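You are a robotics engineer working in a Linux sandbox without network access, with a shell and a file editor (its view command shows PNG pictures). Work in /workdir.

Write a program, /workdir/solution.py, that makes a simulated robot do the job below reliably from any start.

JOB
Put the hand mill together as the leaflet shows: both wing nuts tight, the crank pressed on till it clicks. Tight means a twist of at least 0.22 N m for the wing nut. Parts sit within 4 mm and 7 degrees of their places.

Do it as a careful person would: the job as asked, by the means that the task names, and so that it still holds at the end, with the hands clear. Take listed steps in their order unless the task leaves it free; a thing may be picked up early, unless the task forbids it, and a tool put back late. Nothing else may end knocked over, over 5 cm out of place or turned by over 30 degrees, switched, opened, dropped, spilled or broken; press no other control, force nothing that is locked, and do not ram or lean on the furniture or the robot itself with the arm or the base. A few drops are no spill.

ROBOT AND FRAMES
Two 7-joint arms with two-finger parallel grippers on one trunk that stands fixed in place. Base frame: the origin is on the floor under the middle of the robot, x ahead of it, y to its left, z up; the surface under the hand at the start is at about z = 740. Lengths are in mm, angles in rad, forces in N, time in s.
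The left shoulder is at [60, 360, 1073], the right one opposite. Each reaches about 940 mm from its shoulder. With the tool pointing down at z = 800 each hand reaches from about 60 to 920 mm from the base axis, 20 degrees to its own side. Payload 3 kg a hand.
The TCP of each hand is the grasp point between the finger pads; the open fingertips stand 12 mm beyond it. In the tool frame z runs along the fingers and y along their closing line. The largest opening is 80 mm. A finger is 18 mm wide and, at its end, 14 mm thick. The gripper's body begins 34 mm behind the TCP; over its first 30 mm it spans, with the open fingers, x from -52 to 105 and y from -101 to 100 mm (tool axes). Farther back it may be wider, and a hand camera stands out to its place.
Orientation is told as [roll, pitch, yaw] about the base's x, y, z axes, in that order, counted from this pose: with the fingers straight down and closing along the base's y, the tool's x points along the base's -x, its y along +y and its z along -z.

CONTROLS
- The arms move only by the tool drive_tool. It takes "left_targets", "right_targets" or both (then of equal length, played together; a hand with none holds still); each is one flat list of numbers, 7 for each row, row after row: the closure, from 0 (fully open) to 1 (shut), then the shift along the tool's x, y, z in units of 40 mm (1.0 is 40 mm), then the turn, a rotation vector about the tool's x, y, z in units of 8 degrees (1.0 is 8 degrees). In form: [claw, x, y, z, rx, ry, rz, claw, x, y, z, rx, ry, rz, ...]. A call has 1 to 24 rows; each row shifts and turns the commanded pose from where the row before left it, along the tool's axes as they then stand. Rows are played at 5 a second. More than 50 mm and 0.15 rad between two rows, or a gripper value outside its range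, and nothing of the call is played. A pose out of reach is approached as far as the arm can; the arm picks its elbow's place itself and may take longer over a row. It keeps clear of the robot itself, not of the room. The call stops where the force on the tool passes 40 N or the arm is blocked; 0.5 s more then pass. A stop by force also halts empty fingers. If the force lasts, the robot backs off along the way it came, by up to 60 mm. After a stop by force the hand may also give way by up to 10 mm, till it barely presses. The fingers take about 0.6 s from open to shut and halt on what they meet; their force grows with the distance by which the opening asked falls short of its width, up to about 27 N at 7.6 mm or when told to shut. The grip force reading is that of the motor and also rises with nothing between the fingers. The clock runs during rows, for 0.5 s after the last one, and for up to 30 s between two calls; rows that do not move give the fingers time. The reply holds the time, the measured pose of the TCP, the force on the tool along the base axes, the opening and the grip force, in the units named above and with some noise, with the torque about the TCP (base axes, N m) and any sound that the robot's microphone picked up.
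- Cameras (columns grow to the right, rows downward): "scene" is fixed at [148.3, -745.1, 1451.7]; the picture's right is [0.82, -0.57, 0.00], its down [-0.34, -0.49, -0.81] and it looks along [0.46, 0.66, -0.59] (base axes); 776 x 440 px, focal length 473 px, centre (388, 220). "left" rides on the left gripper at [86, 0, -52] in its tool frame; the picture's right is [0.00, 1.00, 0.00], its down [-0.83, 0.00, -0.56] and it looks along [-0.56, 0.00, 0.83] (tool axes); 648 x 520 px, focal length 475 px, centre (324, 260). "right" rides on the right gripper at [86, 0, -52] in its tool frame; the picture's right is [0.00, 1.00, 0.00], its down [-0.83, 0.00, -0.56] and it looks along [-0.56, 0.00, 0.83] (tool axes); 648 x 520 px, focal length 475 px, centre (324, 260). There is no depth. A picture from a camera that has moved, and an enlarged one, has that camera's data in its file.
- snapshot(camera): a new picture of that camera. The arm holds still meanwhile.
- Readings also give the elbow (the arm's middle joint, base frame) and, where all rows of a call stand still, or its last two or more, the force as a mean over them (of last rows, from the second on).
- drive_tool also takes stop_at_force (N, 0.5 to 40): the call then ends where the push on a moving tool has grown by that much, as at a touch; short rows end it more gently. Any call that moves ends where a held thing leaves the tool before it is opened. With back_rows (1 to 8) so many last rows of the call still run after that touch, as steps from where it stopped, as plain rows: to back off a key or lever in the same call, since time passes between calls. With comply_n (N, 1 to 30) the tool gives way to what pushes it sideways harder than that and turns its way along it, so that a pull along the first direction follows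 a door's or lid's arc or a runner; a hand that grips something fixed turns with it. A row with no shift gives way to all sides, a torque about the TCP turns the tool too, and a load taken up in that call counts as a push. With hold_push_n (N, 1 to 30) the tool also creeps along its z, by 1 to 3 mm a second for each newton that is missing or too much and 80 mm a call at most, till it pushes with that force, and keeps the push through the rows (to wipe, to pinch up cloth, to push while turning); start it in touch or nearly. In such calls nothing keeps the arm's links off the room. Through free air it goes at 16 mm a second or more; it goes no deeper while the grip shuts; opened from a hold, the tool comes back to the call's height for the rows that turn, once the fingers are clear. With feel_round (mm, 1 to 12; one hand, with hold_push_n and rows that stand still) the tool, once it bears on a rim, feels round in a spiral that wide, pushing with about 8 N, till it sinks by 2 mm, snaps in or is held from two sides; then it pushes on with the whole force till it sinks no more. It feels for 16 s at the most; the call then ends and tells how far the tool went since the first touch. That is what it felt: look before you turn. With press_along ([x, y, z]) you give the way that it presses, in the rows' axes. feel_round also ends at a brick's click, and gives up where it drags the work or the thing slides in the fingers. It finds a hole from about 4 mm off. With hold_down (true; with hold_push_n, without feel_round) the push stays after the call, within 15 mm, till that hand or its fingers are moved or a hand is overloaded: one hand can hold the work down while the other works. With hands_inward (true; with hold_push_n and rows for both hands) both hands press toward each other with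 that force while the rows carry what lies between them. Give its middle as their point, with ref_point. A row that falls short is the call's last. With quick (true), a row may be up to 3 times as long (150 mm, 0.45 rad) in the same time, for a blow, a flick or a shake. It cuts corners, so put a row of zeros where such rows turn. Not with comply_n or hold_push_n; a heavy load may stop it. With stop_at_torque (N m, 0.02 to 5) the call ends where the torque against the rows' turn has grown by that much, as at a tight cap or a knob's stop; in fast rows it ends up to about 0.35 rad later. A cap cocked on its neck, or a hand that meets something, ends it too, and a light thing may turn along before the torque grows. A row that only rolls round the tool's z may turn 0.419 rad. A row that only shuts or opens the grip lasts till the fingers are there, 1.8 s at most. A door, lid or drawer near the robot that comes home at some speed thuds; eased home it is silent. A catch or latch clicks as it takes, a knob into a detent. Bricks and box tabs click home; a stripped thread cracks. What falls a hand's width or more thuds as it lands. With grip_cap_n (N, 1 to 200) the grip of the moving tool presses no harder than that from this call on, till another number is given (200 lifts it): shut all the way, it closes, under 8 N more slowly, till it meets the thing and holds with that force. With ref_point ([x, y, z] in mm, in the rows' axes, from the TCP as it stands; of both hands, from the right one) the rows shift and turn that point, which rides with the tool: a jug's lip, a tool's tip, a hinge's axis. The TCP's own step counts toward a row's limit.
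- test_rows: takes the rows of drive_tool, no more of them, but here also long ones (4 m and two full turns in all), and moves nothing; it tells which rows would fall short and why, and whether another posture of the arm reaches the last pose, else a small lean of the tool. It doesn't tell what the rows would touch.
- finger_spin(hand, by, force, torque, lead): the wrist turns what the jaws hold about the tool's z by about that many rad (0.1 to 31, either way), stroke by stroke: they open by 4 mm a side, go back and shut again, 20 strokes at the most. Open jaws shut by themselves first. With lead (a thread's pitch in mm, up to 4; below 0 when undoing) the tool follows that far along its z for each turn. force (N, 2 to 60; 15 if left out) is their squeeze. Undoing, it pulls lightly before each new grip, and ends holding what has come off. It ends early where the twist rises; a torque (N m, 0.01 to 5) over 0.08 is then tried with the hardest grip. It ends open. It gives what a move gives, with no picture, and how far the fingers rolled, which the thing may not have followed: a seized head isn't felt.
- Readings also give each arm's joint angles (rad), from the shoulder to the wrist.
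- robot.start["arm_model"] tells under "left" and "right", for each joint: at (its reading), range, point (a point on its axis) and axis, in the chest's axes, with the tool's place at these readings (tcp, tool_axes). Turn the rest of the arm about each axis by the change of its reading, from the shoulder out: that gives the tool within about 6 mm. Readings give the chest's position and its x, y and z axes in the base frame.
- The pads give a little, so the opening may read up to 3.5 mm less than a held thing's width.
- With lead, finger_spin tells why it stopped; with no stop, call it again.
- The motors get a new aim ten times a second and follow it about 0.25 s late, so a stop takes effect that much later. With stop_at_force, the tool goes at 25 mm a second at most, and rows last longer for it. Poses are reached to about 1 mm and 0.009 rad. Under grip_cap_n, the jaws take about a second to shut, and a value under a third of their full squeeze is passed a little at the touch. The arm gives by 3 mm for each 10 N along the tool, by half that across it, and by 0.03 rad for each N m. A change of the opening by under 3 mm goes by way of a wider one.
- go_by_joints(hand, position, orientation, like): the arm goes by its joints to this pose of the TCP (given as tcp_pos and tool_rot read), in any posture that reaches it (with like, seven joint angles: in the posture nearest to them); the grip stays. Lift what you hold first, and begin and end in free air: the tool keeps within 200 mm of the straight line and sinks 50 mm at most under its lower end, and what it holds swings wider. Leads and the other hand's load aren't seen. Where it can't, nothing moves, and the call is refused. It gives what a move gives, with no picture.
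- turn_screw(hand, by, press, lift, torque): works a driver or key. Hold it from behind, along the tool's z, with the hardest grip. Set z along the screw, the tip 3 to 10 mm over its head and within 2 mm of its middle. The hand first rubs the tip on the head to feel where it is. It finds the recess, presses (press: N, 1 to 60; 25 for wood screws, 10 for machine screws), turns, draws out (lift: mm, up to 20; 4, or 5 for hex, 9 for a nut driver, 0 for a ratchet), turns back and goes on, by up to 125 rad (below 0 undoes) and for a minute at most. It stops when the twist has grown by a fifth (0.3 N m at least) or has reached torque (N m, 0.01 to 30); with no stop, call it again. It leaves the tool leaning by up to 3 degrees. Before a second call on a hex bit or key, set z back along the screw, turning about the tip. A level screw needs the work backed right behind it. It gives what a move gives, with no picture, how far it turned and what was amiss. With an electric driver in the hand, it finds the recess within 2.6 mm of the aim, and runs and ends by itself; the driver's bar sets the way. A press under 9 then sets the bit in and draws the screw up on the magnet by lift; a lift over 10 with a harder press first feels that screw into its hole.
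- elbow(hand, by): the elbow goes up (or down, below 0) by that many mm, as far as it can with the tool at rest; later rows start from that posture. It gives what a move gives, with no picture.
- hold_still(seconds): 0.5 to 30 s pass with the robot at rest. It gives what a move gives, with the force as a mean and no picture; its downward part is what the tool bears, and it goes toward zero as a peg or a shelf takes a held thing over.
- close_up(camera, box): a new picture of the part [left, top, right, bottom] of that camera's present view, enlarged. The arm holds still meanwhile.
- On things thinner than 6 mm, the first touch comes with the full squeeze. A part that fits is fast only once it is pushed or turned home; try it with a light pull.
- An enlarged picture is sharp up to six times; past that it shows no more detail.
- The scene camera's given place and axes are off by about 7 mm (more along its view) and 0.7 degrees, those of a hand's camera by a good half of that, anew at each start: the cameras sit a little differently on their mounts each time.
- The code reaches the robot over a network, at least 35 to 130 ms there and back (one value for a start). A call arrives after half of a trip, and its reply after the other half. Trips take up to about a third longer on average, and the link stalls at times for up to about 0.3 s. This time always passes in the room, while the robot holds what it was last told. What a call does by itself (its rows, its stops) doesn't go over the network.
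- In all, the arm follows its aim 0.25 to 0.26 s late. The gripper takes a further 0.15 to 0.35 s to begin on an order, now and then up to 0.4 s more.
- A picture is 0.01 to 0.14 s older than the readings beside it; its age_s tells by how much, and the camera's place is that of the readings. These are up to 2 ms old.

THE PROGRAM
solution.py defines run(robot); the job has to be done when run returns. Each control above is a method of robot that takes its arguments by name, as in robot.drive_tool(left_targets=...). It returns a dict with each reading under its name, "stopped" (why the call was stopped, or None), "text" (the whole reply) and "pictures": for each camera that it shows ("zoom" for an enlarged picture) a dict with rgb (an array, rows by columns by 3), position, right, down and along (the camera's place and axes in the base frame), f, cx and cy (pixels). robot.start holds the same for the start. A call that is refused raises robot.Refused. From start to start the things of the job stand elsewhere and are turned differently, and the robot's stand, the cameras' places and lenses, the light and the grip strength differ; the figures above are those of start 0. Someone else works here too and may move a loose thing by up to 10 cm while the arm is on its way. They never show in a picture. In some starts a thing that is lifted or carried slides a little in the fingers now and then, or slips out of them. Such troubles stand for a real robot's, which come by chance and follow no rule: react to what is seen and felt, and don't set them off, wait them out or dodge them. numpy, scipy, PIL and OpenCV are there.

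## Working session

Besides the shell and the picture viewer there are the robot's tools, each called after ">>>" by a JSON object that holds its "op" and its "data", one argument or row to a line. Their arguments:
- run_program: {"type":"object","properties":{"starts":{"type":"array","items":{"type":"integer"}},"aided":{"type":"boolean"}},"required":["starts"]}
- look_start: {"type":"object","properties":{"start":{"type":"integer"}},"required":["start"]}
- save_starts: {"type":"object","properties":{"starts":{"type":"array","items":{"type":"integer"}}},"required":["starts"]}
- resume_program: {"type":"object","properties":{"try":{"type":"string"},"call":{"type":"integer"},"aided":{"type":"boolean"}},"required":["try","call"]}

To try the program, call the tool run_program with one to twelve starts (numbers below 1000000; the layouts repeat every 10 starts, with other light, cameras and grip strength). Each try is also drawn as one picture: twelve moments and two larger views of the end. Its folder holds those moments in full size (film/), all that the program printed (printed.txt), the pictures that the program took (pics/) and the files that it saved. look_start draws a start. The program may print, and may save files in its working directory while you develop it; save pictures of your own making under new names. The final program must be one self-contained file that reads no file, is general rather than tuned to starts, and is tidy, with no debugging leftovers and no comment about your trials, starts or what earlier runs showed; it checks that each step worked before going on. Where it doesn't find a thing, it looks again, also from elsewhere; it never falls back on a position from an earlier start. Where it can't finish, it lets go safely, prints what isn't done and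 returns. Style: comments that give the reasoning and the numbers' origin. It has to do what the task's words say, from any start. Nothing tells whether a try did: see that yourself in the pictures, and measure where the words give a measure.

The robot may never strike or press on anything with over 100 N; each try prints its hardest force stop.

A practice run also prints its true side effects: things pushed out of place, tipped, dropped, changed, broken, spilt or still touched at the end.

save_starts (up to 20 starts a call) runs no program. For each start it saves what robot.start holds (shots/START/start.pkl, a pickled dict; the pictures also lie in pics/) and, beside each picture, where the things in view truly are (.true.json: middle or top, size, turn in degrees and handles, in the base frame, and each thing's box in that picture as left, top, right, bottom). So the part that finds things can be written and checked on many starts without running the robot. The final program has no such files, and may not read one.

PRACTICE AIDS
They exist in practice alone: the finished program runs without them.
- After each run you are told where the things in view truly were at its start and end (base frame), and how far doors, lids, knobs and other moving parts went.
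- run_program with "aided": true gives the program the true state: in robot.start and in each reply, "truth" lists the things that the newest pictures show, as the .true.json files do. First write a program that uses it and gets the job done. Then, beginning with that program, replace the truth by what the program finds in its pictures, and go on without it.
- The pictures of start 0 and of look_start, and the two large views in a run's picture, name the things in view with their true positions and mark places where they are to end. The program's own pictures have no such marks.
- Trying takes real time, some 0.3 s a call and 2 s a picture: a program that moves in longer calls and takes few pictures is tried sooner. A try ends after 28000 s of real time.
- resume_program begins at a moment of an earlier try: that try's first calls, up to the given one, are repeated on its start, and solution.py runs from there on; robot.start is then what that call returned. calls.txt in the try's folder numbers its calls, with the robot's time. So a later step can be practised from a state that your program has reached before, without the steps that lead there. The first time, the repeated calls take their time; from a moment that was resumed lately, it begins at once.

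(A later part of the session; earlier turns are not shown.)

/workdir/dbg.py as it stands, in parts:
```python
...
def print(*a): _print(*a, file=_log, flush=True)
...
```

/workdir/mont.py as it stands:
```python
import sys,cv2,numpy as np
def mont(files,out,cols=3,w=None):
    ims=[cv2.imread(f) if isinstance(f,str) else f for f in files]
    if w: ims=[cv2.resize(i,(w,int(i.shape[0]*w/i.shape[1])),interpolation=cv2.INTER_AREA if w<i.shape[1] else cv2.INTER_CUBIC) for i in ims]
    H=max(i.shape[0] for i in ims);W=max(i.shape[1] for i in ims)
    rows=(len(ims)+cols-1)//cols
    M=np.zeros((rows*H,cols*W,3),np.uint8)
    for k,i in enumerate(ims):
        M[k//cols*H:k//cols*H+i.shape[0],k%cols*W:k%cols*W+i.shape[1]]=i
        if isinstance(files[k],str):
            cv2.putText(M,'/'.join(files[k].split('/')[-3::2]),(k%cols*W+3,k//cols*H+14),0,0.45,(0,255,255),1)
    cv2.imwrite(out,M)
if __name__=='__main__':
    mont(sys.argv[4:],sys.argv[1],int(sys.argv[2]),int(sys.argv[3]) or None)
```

>>> {"op": "run_program", "data": {
  "starts": [136,137,138,139,140,141,142,143,144,145,146,147]
}}

```text
start 136: the program ran to its end; ended at 1075 s after 735 calls; force stops 0; side effects: none; picture: runs/056_start136/film.png
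truly, at the start (base frame, mm): mill auger middle [610.0, 287.0, 758.0], turned 3.0 degrees; eared grinding plate middle [960.0, 228.0, 787.0], turned 0.0 degrees; hubbed grinding plate middle [960.0, 303.0, 786.0], turned 121.0 degrees; mill bridge middle [740.0, 26.0, 750.0], turned 90.0 degrees; mill hopper middle [796.0, -176.0, 782.0], turned 39.0 degrees; wing nut middle [814.0, 117.0, 751.0], turned 159.0 degrees; wing nut middle [715.0, 265.0, 751.0], turned -33.0 degrees; mill crank middle [740.0, -338.0, 752.0], turned 166.0 degrees
truly, at the end (base frame, mm): eared grinding plate middle [700.0, -77.0, 879.0], turned -177.0 degrees; hubbed grinding plate middle [699.0, -57.0, 878.0], turned 0.0 degrees; mill bridge middle [700.0, -52.0, 879.0], turned 179.0 degrees; mill hopper middle [879.0, -146.0, 773.0], turned 59.0 degrees; wing nut middle [760.0, -24.0, 880.0], turned 0.0 degrees; wing nut middle [640.0, -24.0, 880.0], turned 0.0 degrees; mill crank middle [700.0, -235.0, 833.0], turned 67.0 degrees
Trying again: the fingers did not get hold of the hopper.
Trying again: the hopper cannot be got at.
Trying again: the hopper cannot be got at.
Stopped: the hopper cannot be got at.
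Not done: hopper

start 137: the program ran to its end; ended at 1260 s after 913 calls; force stops 0; side effects: none; picture: runs/056_start137/film.png
truly, at the start (base frame, mm): mill auger middle [596.0, 328.0, 758.0], turned 2.0 degrees; eared grinding plate middle [910.0, 278.0, 787.0], turned 0.0 degrees; hubbed grinding plate middle [910.0, 353.0, 786.0], turned 121.0 degrees; mill bridge middle [731.0, 166.0, 750.0], turned 80.0 degrees; mill hopper middle [745.0, -209.0, 782.0], turned -20.0 degrees; wing nut middle [767.0, 403.0, 751.0], turned -113.0 degrees; wing nut middle [586.0, 60.0, 751.0], turned -116.0 degrees; mill crank middle [693.0, -398.0, 752.0], turned 148.0 degrees
truly, at the end (base frame, mm): eared grinding plate middle [650.0, -27.0, 879.0], turned -175.0 degrees; hubbed grinding plate middle [649.0, -8.0, 878.0], turned 0.0 degrees; mill bridge middle [650.0, -2.0, 879.0], turned 180.0 degrees; mill hopper middle [650.0, -78.0, 950.0], turned -17.0 degrees; wing nut middle [710.0, 26.0, 880.0], turned -180.0 degrees; wing nut middle [590.0, 26.0, 880.0], turned -180.0 degrees; mill crank middle [637.0, -185.0, 834.0], turned 0.0 degrees
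Done: the mill is put together.

start 138: the program ran to its end; ended at 1072 s after 796 calls; force stops 0; side effects: none; picture: runs/056_start138/film.png
truly, at the start (base frame, mm): mill auger middle [678.0, 280.0, 758.0], turned -6.0 degrees; eared grinding plate middle [910.0, 228.0, 787.0], turned 0.0 degrees; hubbed grinding plate middle [910.0, 303.0, 786.0], turned 121.0 degrees; mill bridge middle [622.0, 72.0, 750.0], turned 84.0 degrees; mill hopper middle [813.0, -296.0, 782.0], turned 100.0 degrees; wing nut middle [794.0, 122.0, 751.0], turned 151.0 degrees; wing nut middle [782.0, 301.0, 751.0], turned 12.0 degrees; mill crank middle [631.0, -345.0, 752.0], turned 173.0 degrees
truly, at the end (base frame, mm): mill auger middle [650.0, -128.0, 879.0], turned 0.0 degrees; eared grinding plate middle [650.0, -77.0, 879.0], turned -179.0 degrees; hubbed grinding plate middle [649.0, -58.0, 878.0], turned 0.0 degrees; mill bridge middle [650.0, -52.0, 879.0], turned 179.0 degrees; mill hopper middle [650.0, -128.0, 949.0], turned 89.0 degrees; wing nut middle [710.0, -24.0, 880.0], turned -180.0 degrees; wing nut middle [590.0, -24.0, 880.0], turned 0.0 degrees; mill crank middle [650.0, -236.0, 833.0], turned 148.0 degrees
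Done: the mill is put together.

start 139: the program ran to its end; ended at 1102 s after 820 calls; force stops 0; side effects: none; picture: runs/056_start139/film.png
truly, at the start (base frame, mm): mill auger middle [591.0, 399.0, 758.0], turned 4.0 degrees; eared grinding plate middle [910.0, 378.0, 787.0], turned 0.0 degrees; hubbed grinding plate middle [910.0, 453.0, 786.0], turned 121.0 degrees; mill bridge middle [633.0, 252.0, 750.0], turned 104.0 degrees; mill hopper middle [722.0, -117.0, 782.0], turned -27.0 degrees; wing nut middle [646.0, 119.0, 751.0], turned 12.0 degrees; wing nut middle [820.0, 315.0, 751.0], turned -98.0 degrees; mill crank middle [609.0, -293.0, 752.0], turned 160.0 degrees
truly, at the end (base frame, mm): mill auger middle [650.0, 22.0, 879.0], turned 0.0 degrees; eared grinding plate middle [650.0, 73.0, 879.0], turned -178.0 degrees; hubbed grinding plate middle [650.0, 92.0, 878.0], turned 0.0 degrees; mill bridge middle [650.0, 98.0, 879.0], turned 179.0 degrees; mill hopper middle [650.0, 22.0, 949.0], turned -24.0 degrees; wing nut middle [590.0, 126.0, 880.0], turned 0.0 degrees; wing nut middle [710.0, 126.0, 880.0], turned -180.0 degrees; mill crank middle [637.0, -85.0, 834.0], turned 0.0 degrees
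Done: the mill is put together.

start 140: the program ran to its end; ended at 1110 s after 808 calls; force stops 0; side effects: none; picture: runs/056_start140/film.png
truly, at the start (base frame, mm): mill auger middle [566.0, 243.0, 758.0], turned -13.0 degrees; eared grinding plate middle [910.0, 178.0, 787.0], turned 0.0 degrees; hubbed grinding plate middle [910.0, 253.0, 786.0], turned 121.0 degrees; mill bridge middle [684.0, 26.0, 750.0], turned 73.0 degrees; mill hopper middle [820.0, -364.0, 782.0], turned 80.0 degrees; wing nut middle [842.0, 361.0, 751.0], turned -107.0 degrees; wing nut middle [671.0, 304.0, 751.0], turned -131.0 degrees; mill crank middle [660.0, -440.0, 752.0], turned 153.0 degrees
truly, at the end (base frame, mm): eared grinding plate middle [650.0, -127.0, 879.0], turned -179.0 degrees; hubbed grinding plate middle [650.0, -108.0, 878.0], turned 0.0 degrees; mill bridge middle [650.0, -102.0, 879.0], turned 179.0 degrees; mill hopper middle [650.0, -178.0, 950.0], turned 79.0 degrees; wing nut middle [710.0, -74.0, 880.0], turned -180.0 degrees; wing nut middle [590.0, -74.0, 880.0], turned -180.0 degrees; mill crank middle [649.0, -286.0, 833.0], turned 10.0 degrees
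Done: the mill is put together.

start 141: the program ran to its end; ended at 1195 s after 860 calls; force stops 0; side effects: none; picture: runs/056_start141/film.png
truly, at the start (base frame, mm): mill auger middle [680.0, 192.0, 758.0], turned 24.0 degrees; eared grinding plate middle [910.0, 178.0, 787.0], turned 0.0 degrees; hubbed grinding plate middle [910.0, 253.0, 786.0], turned 121.0 degrees; mill bridge middle [648.0, -4.0, 750.0], turned 90.0 degrees; mill hopper middle [775.0, -390.0, 782.0], turned 115.0 degrees; wing nut middle [780.0, 205.0, 751.0], turned -25.0 degrees; wing nut middle [606.0, -60.0, 751.0], turned 26.0 degrees; mill crank middle [596.0, -394.0, 752.0], turned 179.0 degrees
truly, at the end (base frame, mm): eared grinding plate middle [650.0, -127.0, 879.0], turned -178.0 degrees; hubbed grinding plate middle [650.0, -107.0, 878.0], turned 0.0 degrees; mill bridge middle [650.0, -102.0, 879.0], turned 179.0 degrees; mill hopper middle [650.0, -178.0, 950.0], turned 110.0 degrees; wing nut middle [710.0, -74.0, 880.0], turned -180.0 degrees; wing nut middle [590.0, -74.0, 880.0], turned 0.0 degrees; mill crank middle [649.0, -284.0, 833.0], turned 20.0 degrees
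Done: the mill is put together.

start 142: the program ran to its end; ended at 1163 s after 867 calls; force stops 0; side effects: none; picture: runs/056_start142/film.png
truly, at the start (base frame, mm): mill auger middle [611.0, 302.0, 758.0], turned -32.0 degrees; eared grinding plate middle [910.0, 278.0, 787.0], turned 0.0 degrees; hubbed grinding plate middle [910.0, 353.0, 786.0], turned 121.0 degrees; mill bridge middle [746.0, 64.0, 750.0], turned 96.0 degrees; mill hopper middle [809.0, -251.0, 782.0], turned 15.0 degrees; wing nut middle [717.0, 133.0, 751.0], turned 10.0 degrees; wing nut middle [593.0, 109.0, 751.0], turned -99.0 degrees; mill crank middle [589.0, -306.0, 752.0], turned 177.0 degrees
truly, at the end (base frame, mm): eared grinding plate middle [650.0, -27.0, 879.0], turned -179.0 degrees; hubbed grinding plate middle [650.0, -7.0, 878.0], turned 0.0 degrees; mill bridge middle [650.0, -2.0, 879.0], turned 180.0 degrees; mill hopper middle [650.0, -78.0, 950.0], turned 16.0 degrees; wing nut middle [710.0, 26.0, 880.0], turned 0.0 degrees; wing nut middle [590.0, 26.0, 880.0], turned 0.0 degrees; mill crank middle [649.0, -184.0, 833.0], turned 7.0 degrees
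Trying again: the crank slipped out of the fingers.
Done: the mill is put together.

start 143: the program ran to its end; ended at 1127 s after 809 calls; force stops 0; side effects: none; picture: runs/056_start143/film.png
truly, at the start (base frame, mm): mill auger middle [570.0, 293.0, 758.0], turned -6.0 degrees; eared grinding plate middle [910.0, 278.0, 787.0], turned 0.0 degrees; hubbed grinding plate middle [910.0, 353.0, 786.0], turned 121.0 degrees; mill bridge middle [745.0, 165.0, 750.0], turned 80.0 degrees; mill hopper middle [735.0, -197.0, 782.0], turned 38.0 degrees; wing nut middle [680.0, 86.0, 751.0], turned 167.0 degrees; wing nut middle [794.0, 376.0, 751.0], turned 69.0 degrees; mill crank middle [694.0, -396.0, 752.0], turned 162.0 degrees
truly, at the end (base frame, mm): mill auger middle [650.0, -79.0, 879.0], turned 0.0 degrees; eared grinding plate middle [650.0, -27.0, 879.0], turned -178.0 degrees; hubbed grinding plate middle [650.0, -9.0, 878.0], turned 0.0 degrees; mill bridge middle [650.0, -2.0, 879.0], turned 180.0 degrees; mill hopper middle [650.0, -78.0, 950.0], turned 42.0 degrees; wing nut middle [590.0, 26.0, 880.0], turned 0.0 degrees; wing nut middle [710.0, 26.0, 880.0], turned 0.0 degrees; mill crank middle [636.0, -187.0, 834.0], turned 0.0 degrees
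Done: the mill is put together.

start 144: the program ran to its end; ended at 1259 s after 942 calls; force stops 0; side effects: none; picture: runs/056_start144/film.png
truly, at the start (base frame, mm): mill auger middle [609.0, 233.0, 758.0], turned 0.0 degrees; eared grinding plate middle [910.0, 178.0, 787.0], turned 0.0 degrees; hubbed grinding plate middle [910.0, 253.0, 786.0], turned 121.0 degrees; mill bridge middle [629.0, -1.0, 750.0], turned 81.0 degrees; mill hopper middle [653.0, -335.0, 782.0], turned 161.0 degrees; wing nut middle [658.0, 82.0, 751.0], turned -88.0 degrees; wing nut middle [739.0, 298.0, 751.0], turned 163.0 degrees; mill crank middle [668.0, -486.0, 752.0], turned -177.0 degrees
truly, at the end (base frame, mm): mill auger middle [650.0, -179.0, 879.0], turned 0.0 degrees; eared grinding plate middle [650.0, -127.0, 879.0], turned -179.0 degrees; hubbed grinding plate middle [650.0, -109.0, 878.0], turned 0.0 degrees; mill bridge middle [650.0, -102.0, 879.0], turned 179.0 degrees; mill hopper middle [650.0, -178.0, 950.0], turned 165.0 degrees; wing nut middle [590.0, -74.0, 880.0], turned -180.0 degrees; wing nut middle [710.0, -74.0, 880.0], turned 0.0 degrees; mill crank middle [651.0, -287.0, 832.0], turned 176.0 degrees
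Trying again: the crank slipped out of the fingers.
Trying again: the crank slipped out of the fingers.
Trying again: the left arm was stopped on its way.
Done: the mill is put together.

start 145: the program ran to its end; ended at 1248 s after 919 calls; force stops 0; side effects: none; picture: runs/056_start145/film.png
truly, at the start (base frame, mm): mill auger middle [583.0, 255.0, 758.0], turned 20.0 degrees; eared grinding plate middle [910.0, 228.0, 787.0], turned 0.0 degrees; hubbed grinding plate middle [910.0, 303.0, 786.0], turned 121.0 degrees; mill bridge middle [708.0, 74.0, 750.0], turned 113.0 degrees; mill hopper middle [786.0, -242.0, 782.0], turned -42.0 degrees; wing nut middle [814.0, 347.0, 751.0], turned 79.0 degrees; wing nut middle [685.0, 336.0, 751.0], turned 153.0 degrees; mill crank middle [606.0, -380.0, 752.0], turned -153.0 degrees
truly, at the end (base frame, mm): mill auger middle [650.0, -129.0, 879.0], turned 0.0 degrees; eared grinding plate middle [650.0, -77.0, 879.0], turned -179.0 degrees; hubbed grinding plate middle [650.0, -59.0, 878.0], turned 0.0 degrees; mill bridge middle [650.0, -52.0, 879.0], turned 179.0 degrees; mill hopper middle [650.0, -128.0, 950.0], turned -46.0 degrees; wing nut middle [710.0, -24.0, 880.0], turned 0.0 degrees; wing nut middle [590.0, -24.0, 880.0], turned -180.0 degrees; mill crank middle [651.0, -237.0, 833.0], turned 159.0 degrees
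Trying again: the wing nut slipped out of the fingers.
Trying again: the hopper lay too close to the wing nut.
Done: the mill is put together.

start 146: the program ran to its end; ended at 1043 s after 737 calls; force stops 0; side effects: none; picture: runs/056_start146/film.png
truly, at the start (base frame, mm): mill auger middle [610.0, 287.0, 758.0], turned 3.0 degrees; eared grinding plate middle [960.0, 228.0, 787.0], turned 0.0 degrees; hubbed grinding plate middle [960.0, 303.0, 786.0], turned 121.0 degrees; mill bridge middle [740.0, 26.0, 750.0], turned 90.0 degrees; mill hopper middle [796.0, -176.0, 782.0], turned 39.0 degrees; wing nut middle [814.0, 117.0, 751.0], turned 159.0 degrees; wing nut middle [715.0, 265.0, 751.0], turned -33.0 degrees; mill crank middle [740.0, -338.0, 752.0], turned 166.0 degrees
truly, at the end (base frame, mm): eared grinding plate middle [700.0, -77.0, 879.0], turned -179.0 degrees; hubbed grinding plate middle [699.0, -58.0, 878.0], turned 0.0 degrees; mill bridge middle [700.0, -52.0, 879.0], turned 179.0 degrees; mill hopper middle [700.0, -128.0, 950.0], turned 49.0 degrees; wing nut middle [760.0, -24.0, 880.0], turned 0.0 degrees; wing nut middle [640.0, -24.0, 880.0], turned 0.0 degrees; mill crank middle [701.0, -235.0, 833.0], turned 161.0 degrees
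Done: the mill is put together.

start 147: the program ran to its end; ended at 1179 s after 874 calls; force stops 0; side effects: none; picture: runs/056_start147/film.png
truly, at the start (base frame, mm): mill auger middle [596.0, 328.0, 758.0], turned 2.0 degrees; eared grinding plate middle [910.0, 278.0, 787.0], turned 0.0 degrees; hubbed grinding plate middle [910.0, 353.0, 786.0], turned 121.0 degrees; mill bridge middle [731.0, 166.0, 750.0], turned 80.0 degrees; mill hopper middle [745.0, -209.0, 782.0], turned -20.0 degrees; wing nut middle [767.0, 403.0, 751.0], turned -113.0 degrees; wing nut middle [586.0, 60.0, 751.0], turned -116.0 degrees; mill crank middle [693.0, -398.0, 752.0], turned 148.0 degrees
truly, at the end (base frame, mm): mill auger middle [650.0, -78.0, 879.0], turned 0.0 degrees; eared grinding plate middle [650.0, -27.0, 879.0], turned -178.0 degrees; hubbed grinding plate middle [650.0, -8.0, 878.0], turned 0.0 degrees; mill bridge middle [650.0, -2.0, 879.0], turned 180.0 degrees; mill hopper middle [650.0, -78.0, 950.0], turned -16.0 degrees; wing nut middle [710.0, 26.0, 880.0], turned -180.0 degrees; wing nut middle [590.0, 26.0, 880.0], turned -180.0 degrees; mill crank middle [637.0, -186.0, 834.0], turned 1.0 degrees
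Done: the mill is put together.
```

```bash
cd /workdir; ls runs/056_start136 runs/056_start136/film; cat runs/056_start136/printed.txt; tail -n 70 runs/056_start136/calls.txt | cut -c1-260; ls runs/056_start136/pics | tail -n 25
```

```text
runs/056_start136:
calls.txt
film
film.png
pics
printed.txt
solution.py

runs/056_start136/film:
00_0s.png
01_44s.png
02_81s.png
03_133s.png
04_186s.png
05_258s.png
06_359s.png
07_497s.png
08_648s.png
09_808s.png
10_944s.png
11_1075s.png
Trying again: the fingers did not get hold of the hopper.
Trying again: the hopper cannot be got at.
Trying again: the hopper cannot be got at.
Stopped: the hopper cannot be got at.
Not done: hopper
666 963.5 s drive_tool
667 964.3 s drive_tool
668 964.5 s test_rows
669 965.8 s drive_tool
670 971.2 s drive_tool
671 976.6 s drive_tool
672 979.0 s drive_tool
673 980.0 s drive_tool
674 980.8 s drive_tool
675 982.8 s drive_tool
676 982.9 s snapshot
677 983.0 s close_up
678 988.0 s drive_tool
679 988.1 s test_rows
680 991.9 s drive_tool
681 992.0 s snapshot
682 993.6 s drive_tool
683 994.4 s drive_tool
684 995.2 s drive_tool
685 996.0 s drive_tool
686 996.8 s drive_tool
687 997.6 s drive_tool
688 999.6 s drive_tool
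689 1000.4 s drive_tool
690 1001.2 s drive_tool
691 1002.0 s drive_tool
692 1002.8 s drive_tool
693 1003.6 s drive_tool
694 1005.6 s drive_tool
695 1006.4 s drive_tool
696 1007.6 s drive_tool
697 1009.6 s drive_tool
698 1011.0 s drive_tool
699 1011.1 s test_rows
700 1014.7 s drive_tool
701 1014.8 s snapshot
702 1016.4 s test_rows
703 1018.1 s drive_tool
704 1018.2 s snapshot
705 1020.9 s test_rows
706 1025.1 s drive_tool
707 1025.3 s test_rows
708 1028.7 s drive_tool
709 1032.8 s test_rows
710 1033.6 s drive_tool
711 1033.7 s test_rows
712 1034.5 s drive_tool
713 1035.3 s drive_tool
714 1037.2 s test_rows
715 1040.6 s drive_tool
716 1040.7 s snapshot
717 1042.7 s test_rows
718 1043.5 s drive_tool
719 1043.7 s test_rows
720 1047.3 s drive_tool
721 1054.4 s drive_tool
722 1055.0 s test_rows
723 1059.2 s drive_tool
724 1059.3 s snapshot
725 1060.5 s test_rows
726 1062.0 s drive_tool
727 1062.1 s snapshot
728 1064.8 s test_rows
729 1065.6 s drive_tool
730 1065.8 s test_rows
731 1069.3 s drive_tool
732 1073.6 s test_rows
733 1074.4 s drive_tool
734 1074.5 s test_rows
735 1075.3 s drive_tool
677_right.png
690_right.json
690_right.png
691_zoom.json
691_zoom.png
698_right.json
698_right.png
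699_zoom.json
699_zoom.png
732_right.json
732_right.png
733_zoom.json
733_zoom.png
737_right.json
737_right.png
758_right.json
758_right.png
761_right.json
761_right.png
773_right.json
773_right.png
782_right.json
782_right.png
785_right.json
785_right.png
```

View /workdir/runs/056_start136/film.png

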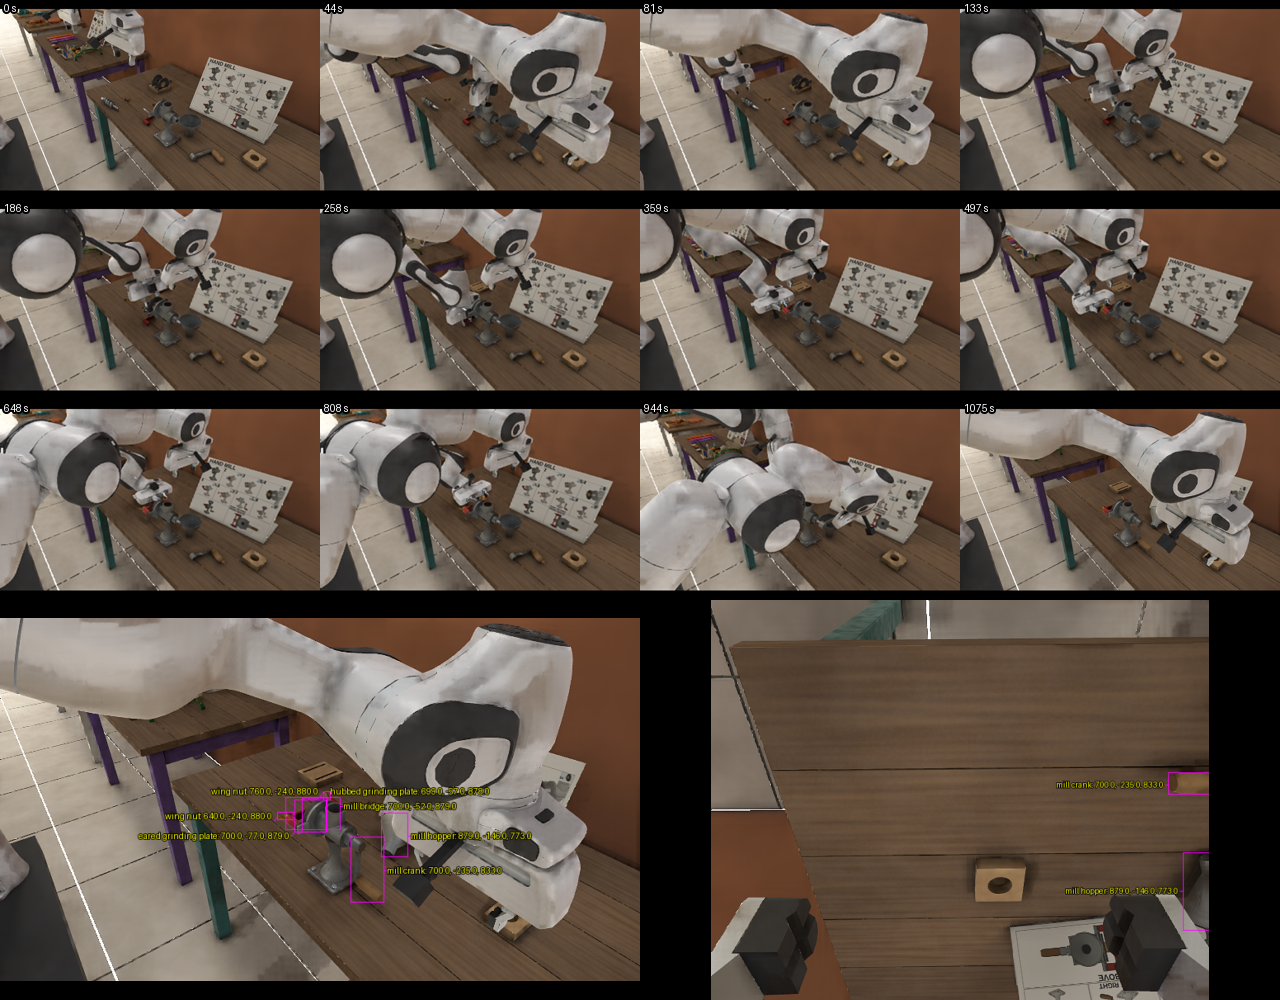

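```bash
cd /workdir; P=runs/056_start136/pics; python3 mont.py m.jpg 3 520 $P/732_right.png $P/733_zoom.png $P/737_right.png $P/758_right.png $P/761_right.png $P/773_right.png $P/782_right.png $P/785_right.png runs/056_start136/film/11_1075s.png; grep -n "did not get hold" -B45 -A12 src/60_bench.py | sed -n 1,140p
```

```text
282-            sure = False
283-            if part.pose is None:
284-                self.find(arm, part)
285-                # Found again where it was missed, it is merely hard to make out from over the grip.
286-                sure = part.last_seen is not None and norm(part.middle - part.last_seen.middle) < 4
287-            for _, grip, T in self.holds(arm, part, self.room(arm, part), to_mount):
288-                if abs(arm.opening - grip.opening) > 2:
289-                    arm.jaws(grip.opening)
290-                if self.try_travel(arm, backed(T @ grip.pose, part.hover), then=[T @ grip.pose]):
291-                    break
292-            else:
293-                return None
294-            part.pose = T
295-            if not (sure or self.sight(self.look(arm), part, search=False)):
296-                part.lost()
297-            elif distance(part.pose @ grip.pose, T @ grip.pose) < 8 and turn_between(T, part.pose) < 0.25:
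298-                return grip
299-        raise Setback(f"the {part.name} keeps being elsewhere")
300-
301-    def pick(self, arm, part, to_mount):
302-        """Picks a part up; False if there is no way to grip it."""
303-        self.put_back(arm)
304-        grip = self.hover(arm, part, to_mount)
305-        if not grip:
306-            return False
307-        tool = self.room(arm).off_the_table(part.pose @ grip.pose, grip.opening)
308-        part.misses.append(tool)  # till it has been lifted
309-        arm.move(backed(tool, part.hover - 5), backed(tool, 35), step=12)
310-        arm.settle(backed(tool, 35), near=0.7)
311-        if arm.move(tool, step=5, stop_at_force=5):
312-            arm.settle(tool)
313-            if grip.further:
314-                *lifted, tool = (tool @ step for step in grip.further)
315-                arm.move(*lifted, tool, step=3, stop_at_force=5)
316-                part.pose = tool @ inverse(grip.final)
317-        if distance(arm.tool, tool) < 3 and arm.shut():
318-            if abs(arm.opening - grip.width) < 2.5 or (not to_mount and arm.opening > EMPTY):
319-                arm.held, arm.grip, arm.hold = part, grip, inverse(arm.tool) @ part.pose
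320-                part.taken_from = part.pose
321-                if arm.move(part.lifted(tool), step=5, stop_at_force=15):
322-                    part.misses, part.cleared = [], []
323-                    return True
324-                arm.move(tool, step=5, stop_at_force=10)
325-        self.let_go(arm, grip.opening)
326-        part.lost()
327:        raise Setback(f"the fingers did not get hold of the {part.name}")
328-
329-    def let_go(self, arm, opening):
330-        arm.held = None
331-        arm.jaws(min(opening, 80))
332-        arm.move(backed(arm.tool, 50), step=8)
333-
334-    def cost_of_pick(self, arm, part, room):
335-        """A part that can only be moved needs a further pick, which counts 10."""
336-        for extra, to_mount in ((0, True), (10, False)):
337-            for cost, _, _ in self.holds(arm, part, room, to_mount, count=3):
338-                return cost + extra
339-        return 20
```

View /workdir/m.jpg

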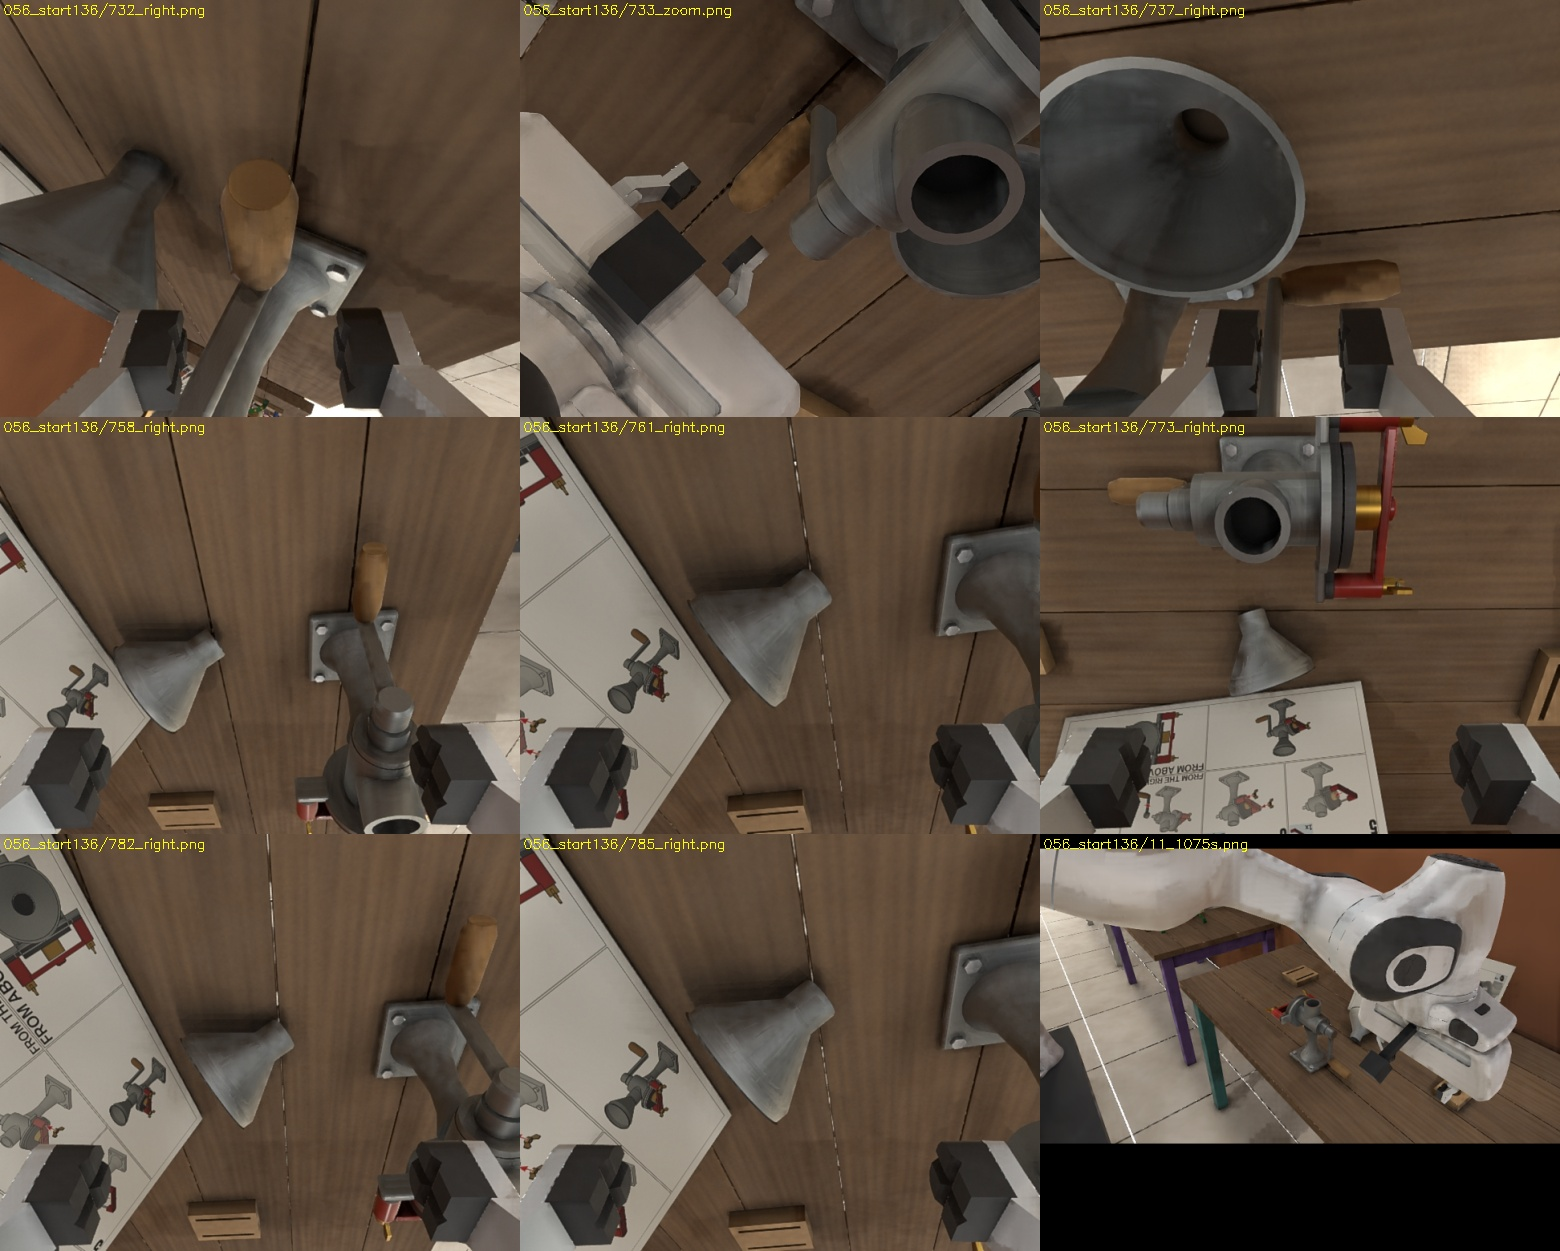

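```bash
cd /workdir; cat > solution.py <<'EOF'
def run(robot):
    print(robot.start["text"])
    print("stopped:", robot.start.get("stopped"))
    for t in robot.start.get("truth") or []:
        print(t)
    r = robot.snapshot(camera="right")
    for t in r.get("truth") or []:
        print(t)
    robot.snapshot(camera="scene")
    robot.snapshot(camera="left")
EOF
```

```text
(no output)
```

>>> {"op": "resume_program", "data": {
  "try": "056_start136",
  "call": 695,
  "aided": true
}}

```text
start 136: the program ran to its end; ended at 1007 s after 3 calls; force stops 0; side effects: none; picture: runs/057_start136/film.png
truly, at the start (base frame, mm): mill auger middle [610.0, 287.0, 758.0], turned 3.0 degrees; eared grinding plate middle [960.0, 228.0, 787.0], turned 0.0 degrees; hubbed grinding plate middle [960.0, 303.0, 786.0], turned 121.0 degrees; mill bridge middle [740.0, 26.0, 750.0], turned 90.0 degrees; mill hopper middle [796.0, -176.0, 782.0], turned 39.0 degrees; wing nut middle [814.0, 117.0, 751.0], turned 159.0 degrees; wing nut middle [715.0, 265.0, 751.0], turned -33.0 degrees; mill crank middle [740.0, -338.0, 752.0], turned 166.0 degrees
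truly, at the end (base frame, mm): eared grinding plate middle [700.0, -77.0, 879.0], turned -177.0 degrees; hubbed grinding plate middle [699.0, -57.0, 878.0], turned 0.0 degrees; mill bridge middle [700.0, -52.0, 879.0], turned 179.0 degrees; mill hopper middle [879.0, -146.0, 773.0], turned 59.0 degrees; wing nut middle [760.0, -24.0, 880.0], turned 0.0 degrees; mill crank middle [700.0, -235.0, 833.0], turned 67.0 degrees; leaflet middle [1077.0, -213.0, 873.0], turned -82.0 degrees
ze': [36.0, 36.0, 166.0], 'yaw': 0.0, 'tilt': 90, 'foot_top_z': [859.0, 899.0]}
{'name': 'eared grinding plate', 'centre': [700.0, -77.0, 879.0], 'size': [87.0, 142.0, 7.0], 'yaw': -177.0, 'tilt': 90, 'foot_top_z': [835.0, 923.0]}
{'name': 'hubbed grinding plate', 'centre': [699.0, -57.0, 878.0], 'size': [85.0, 85.0, 28.0], 'yaw': 0.0, 'tilt': 90, 'foot_top_z': [824.0, 933.0]}
{'name': 'mill bridge', 'centre': [700.0, -52.0, 879.0], 'size': [19.0, 139.0, 43.0], 'yaw': 179.0, 'tilt': 90, 'foot_top_z': [869.0, 889.0]}
{'name': 'mill hopper', 'centre': [879.0, -146.0, 773.0], 'size': [104.0, 104.0, 85.0], 'yaw': 59.0, 'tilt': 64, 'foot_top_z': [695.0, 851.0]}
{'name': 'wing nut', 'centre': [760.0, -24.0, 880.0], 'size': [36.0, 15.0, 22.0], 'yaw': 0.0, 'tilt': 90, 'foot_top_z': [861.0, 899.0]}
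{'name': 'wing nut', 'centre': [640.0, -24.0, 880.0], 'size': [36.0, 15.0, 22.0], 'yaw': 0.0, 'tilt': 90, 'foot_top_z': [871.0, 889.0]}
{'name': 'mill crank', 'centre': [700.0, -235.0, 833.0], 'size': [120.0, 26.0, 85.0], 'yaw': 67.0, 'tilt': 90, 'foot_top_z': [772.0, 893.0]}
{'name': 'leaflet', 'centre': [1077.0, -213.0, 873.0], 'size': [420.0, 193.0, 265.0], 'yaw': -82.0, 'tilt': 0, 'foot_top_z': [740.0, 1005.0]}
{'name': 'mill auger', 'centre': [700.0, -127.0, 879.0], 'size': [36.0, 36.0, 166.0], 'yaw': 0.0, 'tilt': 90, 'foot_top_z': [859.0, 899.0]}
{'name': 'eared grinding plate', 'centre': [700.0, -77.0, 879.0], 'size': [87.0, 142.0, 7.0], 'yaw': -177.0, 'tilt': 90, 'foot_top_z': [835.0, 923.0]}
{'name': 'hubbed grinding plate', 'centre': [699.0, -57.0, 878.0], 'size': [85.0, 85.0, 28.0], 'yaw': 0.0, 'tilt': 90, 'foot_top_z': [824.0, 933.0]}
{'name': 'mill bridge', 'centre': [700.0, -52.0, 879.0], 'size': [19.0, 139.0, 43.0], 'yaw': 179.0, 'tilt': 90, 'foot_top_z': [869.0, 889.0]}
{'name': 'mill hopper', 'centre': [879.0, -146.0, 773.0], 'size': [104.0, 104.0, 85.0], 'yaw': 59.0, 'tilt': 64, 'foot_top_z': [695.0, 851.0]}
{'name': 'wing nut', 'centre': [760.0, -24.0, 880.0], 'size': [36.0, 15.0, 22.0], 'yaw': 0.0, 'tilt': 90, 'foot_top_z': [861.0, 899.0]}
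{'name': 'wing nut', 'centre': [640.0, -24.0, 880.0], 'size': [36.0, 15.0, 22.0], 'yaw': 0.0, 'tilt': 90, 'foot_top_z': [871.0, 889.0]}
{'name': 'mill crank', 'centre': [700.0, -235.0, 833.0], 'size': [120.0, 26.0, 85.0], 'yaw': 67.0, 'tilt': 90, 'foot_top_z': [772.0, 893.0]}
{'name': 'leaflet', 'centre': [1077.0, -213.0, 873.0], 'size': [420.0, 193.0, 265.0], 'yaw': -82.0, 'tilt': 0, 'foot_top_z': [740.0, 1005.0]}
```

```bash
cd /workdir; cp sol_056.py solution.py; ls runs | tail -n 3
```

```text
056_start146
056_start147
057_start136
```

```bash
cd /workdir; cmp solution.py sol_056.py && echo same; head -c 2500 runs/057_start136/printed.txt; ls runs/057_start136/pics runs/057_start136/film
```

```text
same
time_s: 1006.4
left_tcp_pos: [612.3, -99.5, 1122.2]
left_tool_rot: [0.0, -0.136, -0.845]
left_force: [-0.1, 0.4, 0.1]
left_mean force: [-0.07, -0.02, -0.26]
left_torque: [0.0, 0.04, -0.03]
left_opening: 80.3
left_grasp_force: 0.1
left_joint angles: [0.422, 0.468, 0.351, 1.353, -0.148, 1.213, -0.075]
left_elbow: [241.0, 244.6, 1320.9]
right_tcp_pos: [785.1, -227.0, 829.1]
right_tool_rot: [0.004, 0.002, 2.925]
right_force: [0.2, -0.5, 0.1]
right_mean force: [-0.1, 0.02, -0.4]
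right_torque: [0.02, 0.0, 0.04]
right_opening: 0.0
right_grasp_force: 8.1
right_joint angles: [0.007, 0.902, 0.237, 1.351, -0.239, 0.918, -2.623]
right_elbow: [357.0, -339.8, 1202.9]
right joints allow a turn about the tool's z of: [1.571, -1.222]
chest position: [0.1, -0.1, 1073.0]
chest axes: [[1.0, 0.0, 0.0], [0.0, 1.0, 0.0], [0.0, 0.0, 1.0]]
stopped: None
{'name': 'mill auger', 'centre': [700.0, -127.0, 879.0], 'size': [36.0, 36.0, 166.0], 'yaw': 0.0, 'tilt': 90, 'foot_top_z': [859.0, 899.0]}
{'name': 'eared grinding plate', 'centre': [700.0, -77.0, 879.0], 'size': [87.0, 142.0, 7.0], 'yaw': -177.0, 'tilt': 90, 'foot_top_z': [835.0, 923.0]}
{'name': 'hubbed grinding plate', 'centre': [699.0, -57.0, 878.0], 'size': [85.0, 85.0, 28.0], 'yaw': 0.0, 'tilt': 90, 'foot_top_z': [824.0, 933.0]}
{'name': 'mill bridge', 'centre': [700.0, -52.0, 879.0], 'size': [19.0, 139.0, 43.0], 'yaw': 179.0, 'tilt': 90, 'foot_top_z': [869.0, 889.0]}
{'name': 'mill hopper', 'centre': [879.0, -146.0, 773.0], 'size': [104.0, 104.0, 85.0], 'yaw': 59.0, 'tilt': 64, 'foot_top_z': [695.0, 851.0]}
{'name': 'wing nut', 'centre': [760.0, -24.0, 880.0], 'size': [36.0, 15.0, 22.0], 'yaw': 0.0, 'tilt': 90, 'foot_top_z': [861.0, 899.0]}
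{'name': 'wing nut', 'centre': [640.0, -24.0, 880.0], 'size': [36.0, 15.0, 22.0], 'yaw': 0.0, 'tilt': 90, 'foot_top_z': [871.0, 889.0]}
{'name': 'mill crank', 'centre': [700.0, -235.0, 833.0], 'size': [120.0, 26.0, 85.0], 'yaw': 67.0, 'tilt': 90, 'foot_top_z': [772.0, 893.0]}
{'name': 'leaflet', 'centre': [1077.0, -213.0, 873.0], 'size': [420.0, 193.0, 265.0], 'yaw': -82.0, 'tilt': 0, 'foot_top_z': [740.0, 1005.0]}
{'name': 'mill auger', 'centre': [700.0, -127.0, 879.0], 'size': [36.0, 36.0, 166.0], 'yaw': 0.0, 'tilt': 90, 'foot_top_z': [859.0, 899.0]}
{'name': 'eared grinding plate', 'centre': [700.0, -77.0, 879.0], 'size': [87.0, 142.0, 7.0], 'yaw': -177.0, 'tilt': 90, 'foot_top_z': [835.0, 923.0]}
{'name': 'hubbed grinding plate', 'centre': [699.0, -57.0, 878.0], 'size': [85.0, 85.0, runs/057_start136/film:
00_0s.png
01_44s.png
02_81s.png
03_133s.png
04_186s.png
05_258s.png
06_359s.png
07_497s.png
08_648s.png
09_808s.png
10_944s.png
11_1007s.png

runs/057_start136/pics:
754_right.json
754_right.png
755_scene.json
755_scene.png
756_left.json
756_left.png
```

```bash
cd /workdir; for s in 142 144 145; do echo == $s; cat runs/056_start$s/printed.txt; done; grep -n "stopped on its way" -B22 -A3 solution.py | cut -c1-130; echo; tail -n 62 runs/056_start146/calls.txt | head -n 40 | tr '\n' ';'; python3 mont.py m.jpg 3 520 runs/057_start136/pics/754_right.png runs/057_start136/pics/755_scene.png runs/057_start136/pics/756_left.png
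```

```text
== 142
Trying again: the crank slipped out of the fingers.
Done: the mill is put together.
== 144
Trying again: the crank slipped out of the fingers.
Trying again: the crank slipped out of the fingers.
Trying again: the left arm was stopped on its way.
Done: the mill is put together.
== 145
Trying again: the wing nut slipped out of the fingers.
Trying again: the hopper lay too close to the wing nut.
Done: the mill is put together.
1193-
1194-    def hand(self, arm, fingers_only=False):
1195-        return Thing("hand", hand_shape(arm.opening, fingers_only)).at(arm.tool)
1196-
1197-    def room(self, arm, *but):
1198-        things, hopper = [*self.known(arm.held, *but), self.hand(self.other(arm))], self.parts[-1]
1199-        if hopper.pose is None and hopper.last_seen is not None:  # it may have dropped into the mill's neck
1200-            things.append(hopper.at(self.home(hopper)))
1201-        return Room(things, self.table)
1202-
1203-    def home(self, part, offset=0.0, roll=0.0):
1204-        """A part's place on the mill, or a place that far out along its axis."""
1205-        return rolled(self.mill.pose @ part.home @ pose(Y * offset), roll)
1206-
1207-    # -- Moving ---------------------------------------------------------------
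1208-    def try_travel(self, arm, goal, then=()):
1209-        """Goes to the goal if a clear way to it, and the poses after it, are in reach."""
1210-        room = self.room(arm)
1211-        if room.gap_of_arm(arm, goal) > 2:
1212-            for poses in itertools.islice(room.routes(arm, goal), 3):
1213-                if arm.reaches([*poses, *then] or [goal]):
1214-                    if not arm.follow(poses):
1215:                        raise Setback(f"the {arm.side} arm was stopped on its way")
1216-                    return True
1217-        return False
1218-

676 944.1 s drive_tool;677 944.8 s drive_tool;678 946.1 s drive_tool;679 946.9 s drive_tool;680 948.0 s drive_tool;681 948.8 s drive_tool;682 948.9 s test_rows;683 950.2 s drive_tool;684 955.5 s drive_tool;685 961.4 s drive_tool;686 964.0 s drive_tool;687 964.9 s drive_tool;688 965.7 s drive_tool;689 967.6 s drive_tool;690 967.7 s snapshot;691 967.7 s close_up;692 972.5 s drive_tool;693 972.6 s test_rows;694 976.5 s drive_tool;695 976.5 s snapshot;696 978.2 s drive_tool;697 980.1 s drive_tool;698 980.9 s drive_tool;699 981.6 s drive_tool;700 982.4 s drive_tool;701 983.1 s drive_tool;702 983.9 s drive_tool;703 987.1 s drive_tool;704 988.4 s drive_tool;705 990.0 s drive_tool;706 990.0 s test_rows;707 994.2 s drive_tool;708 994.3 s test_rows;709 999.7 s drive_tool;710 1002.9 s drive_tool;711 1003.1 s test_rows;712 1008.4 s drive_tool;713 1010.4 s drive_tool;714 1011.1 s drive_tool;715 1011.2 s test_rows;
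```

View /workdir/m.jpg

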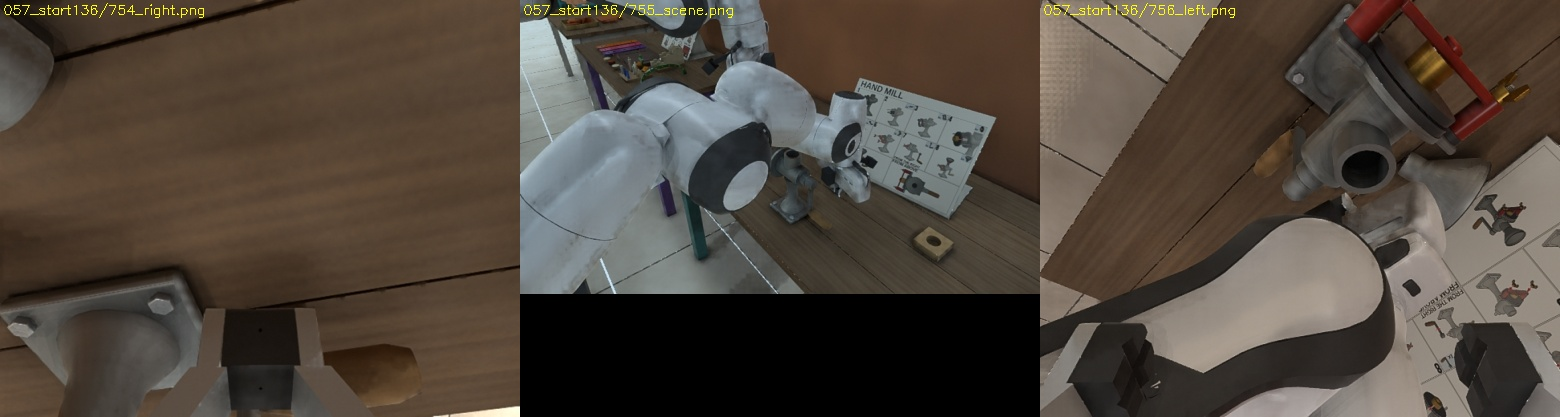

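View /workdir/runs/056_start144/film.png

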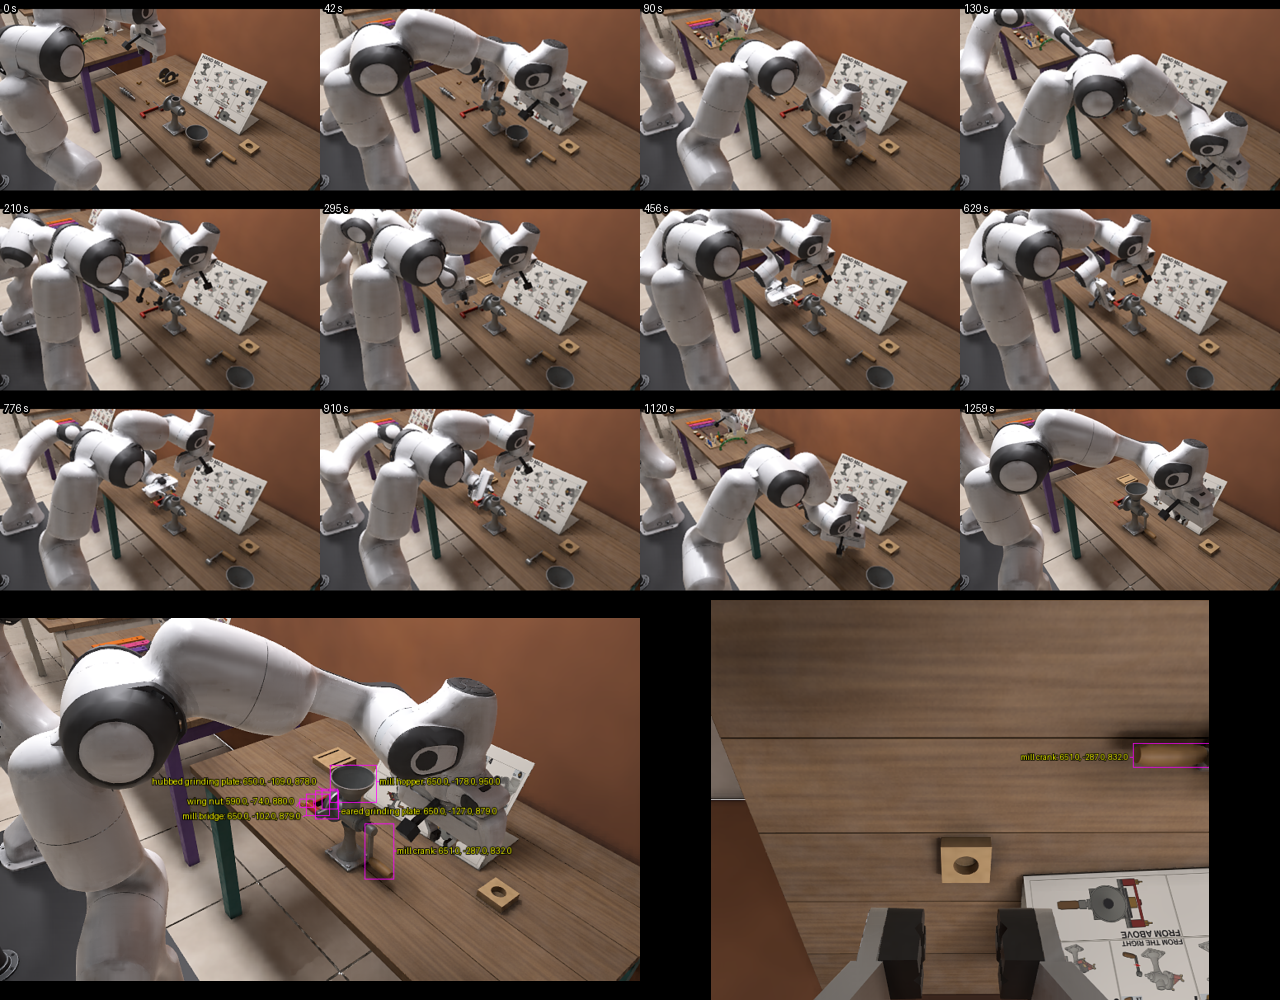

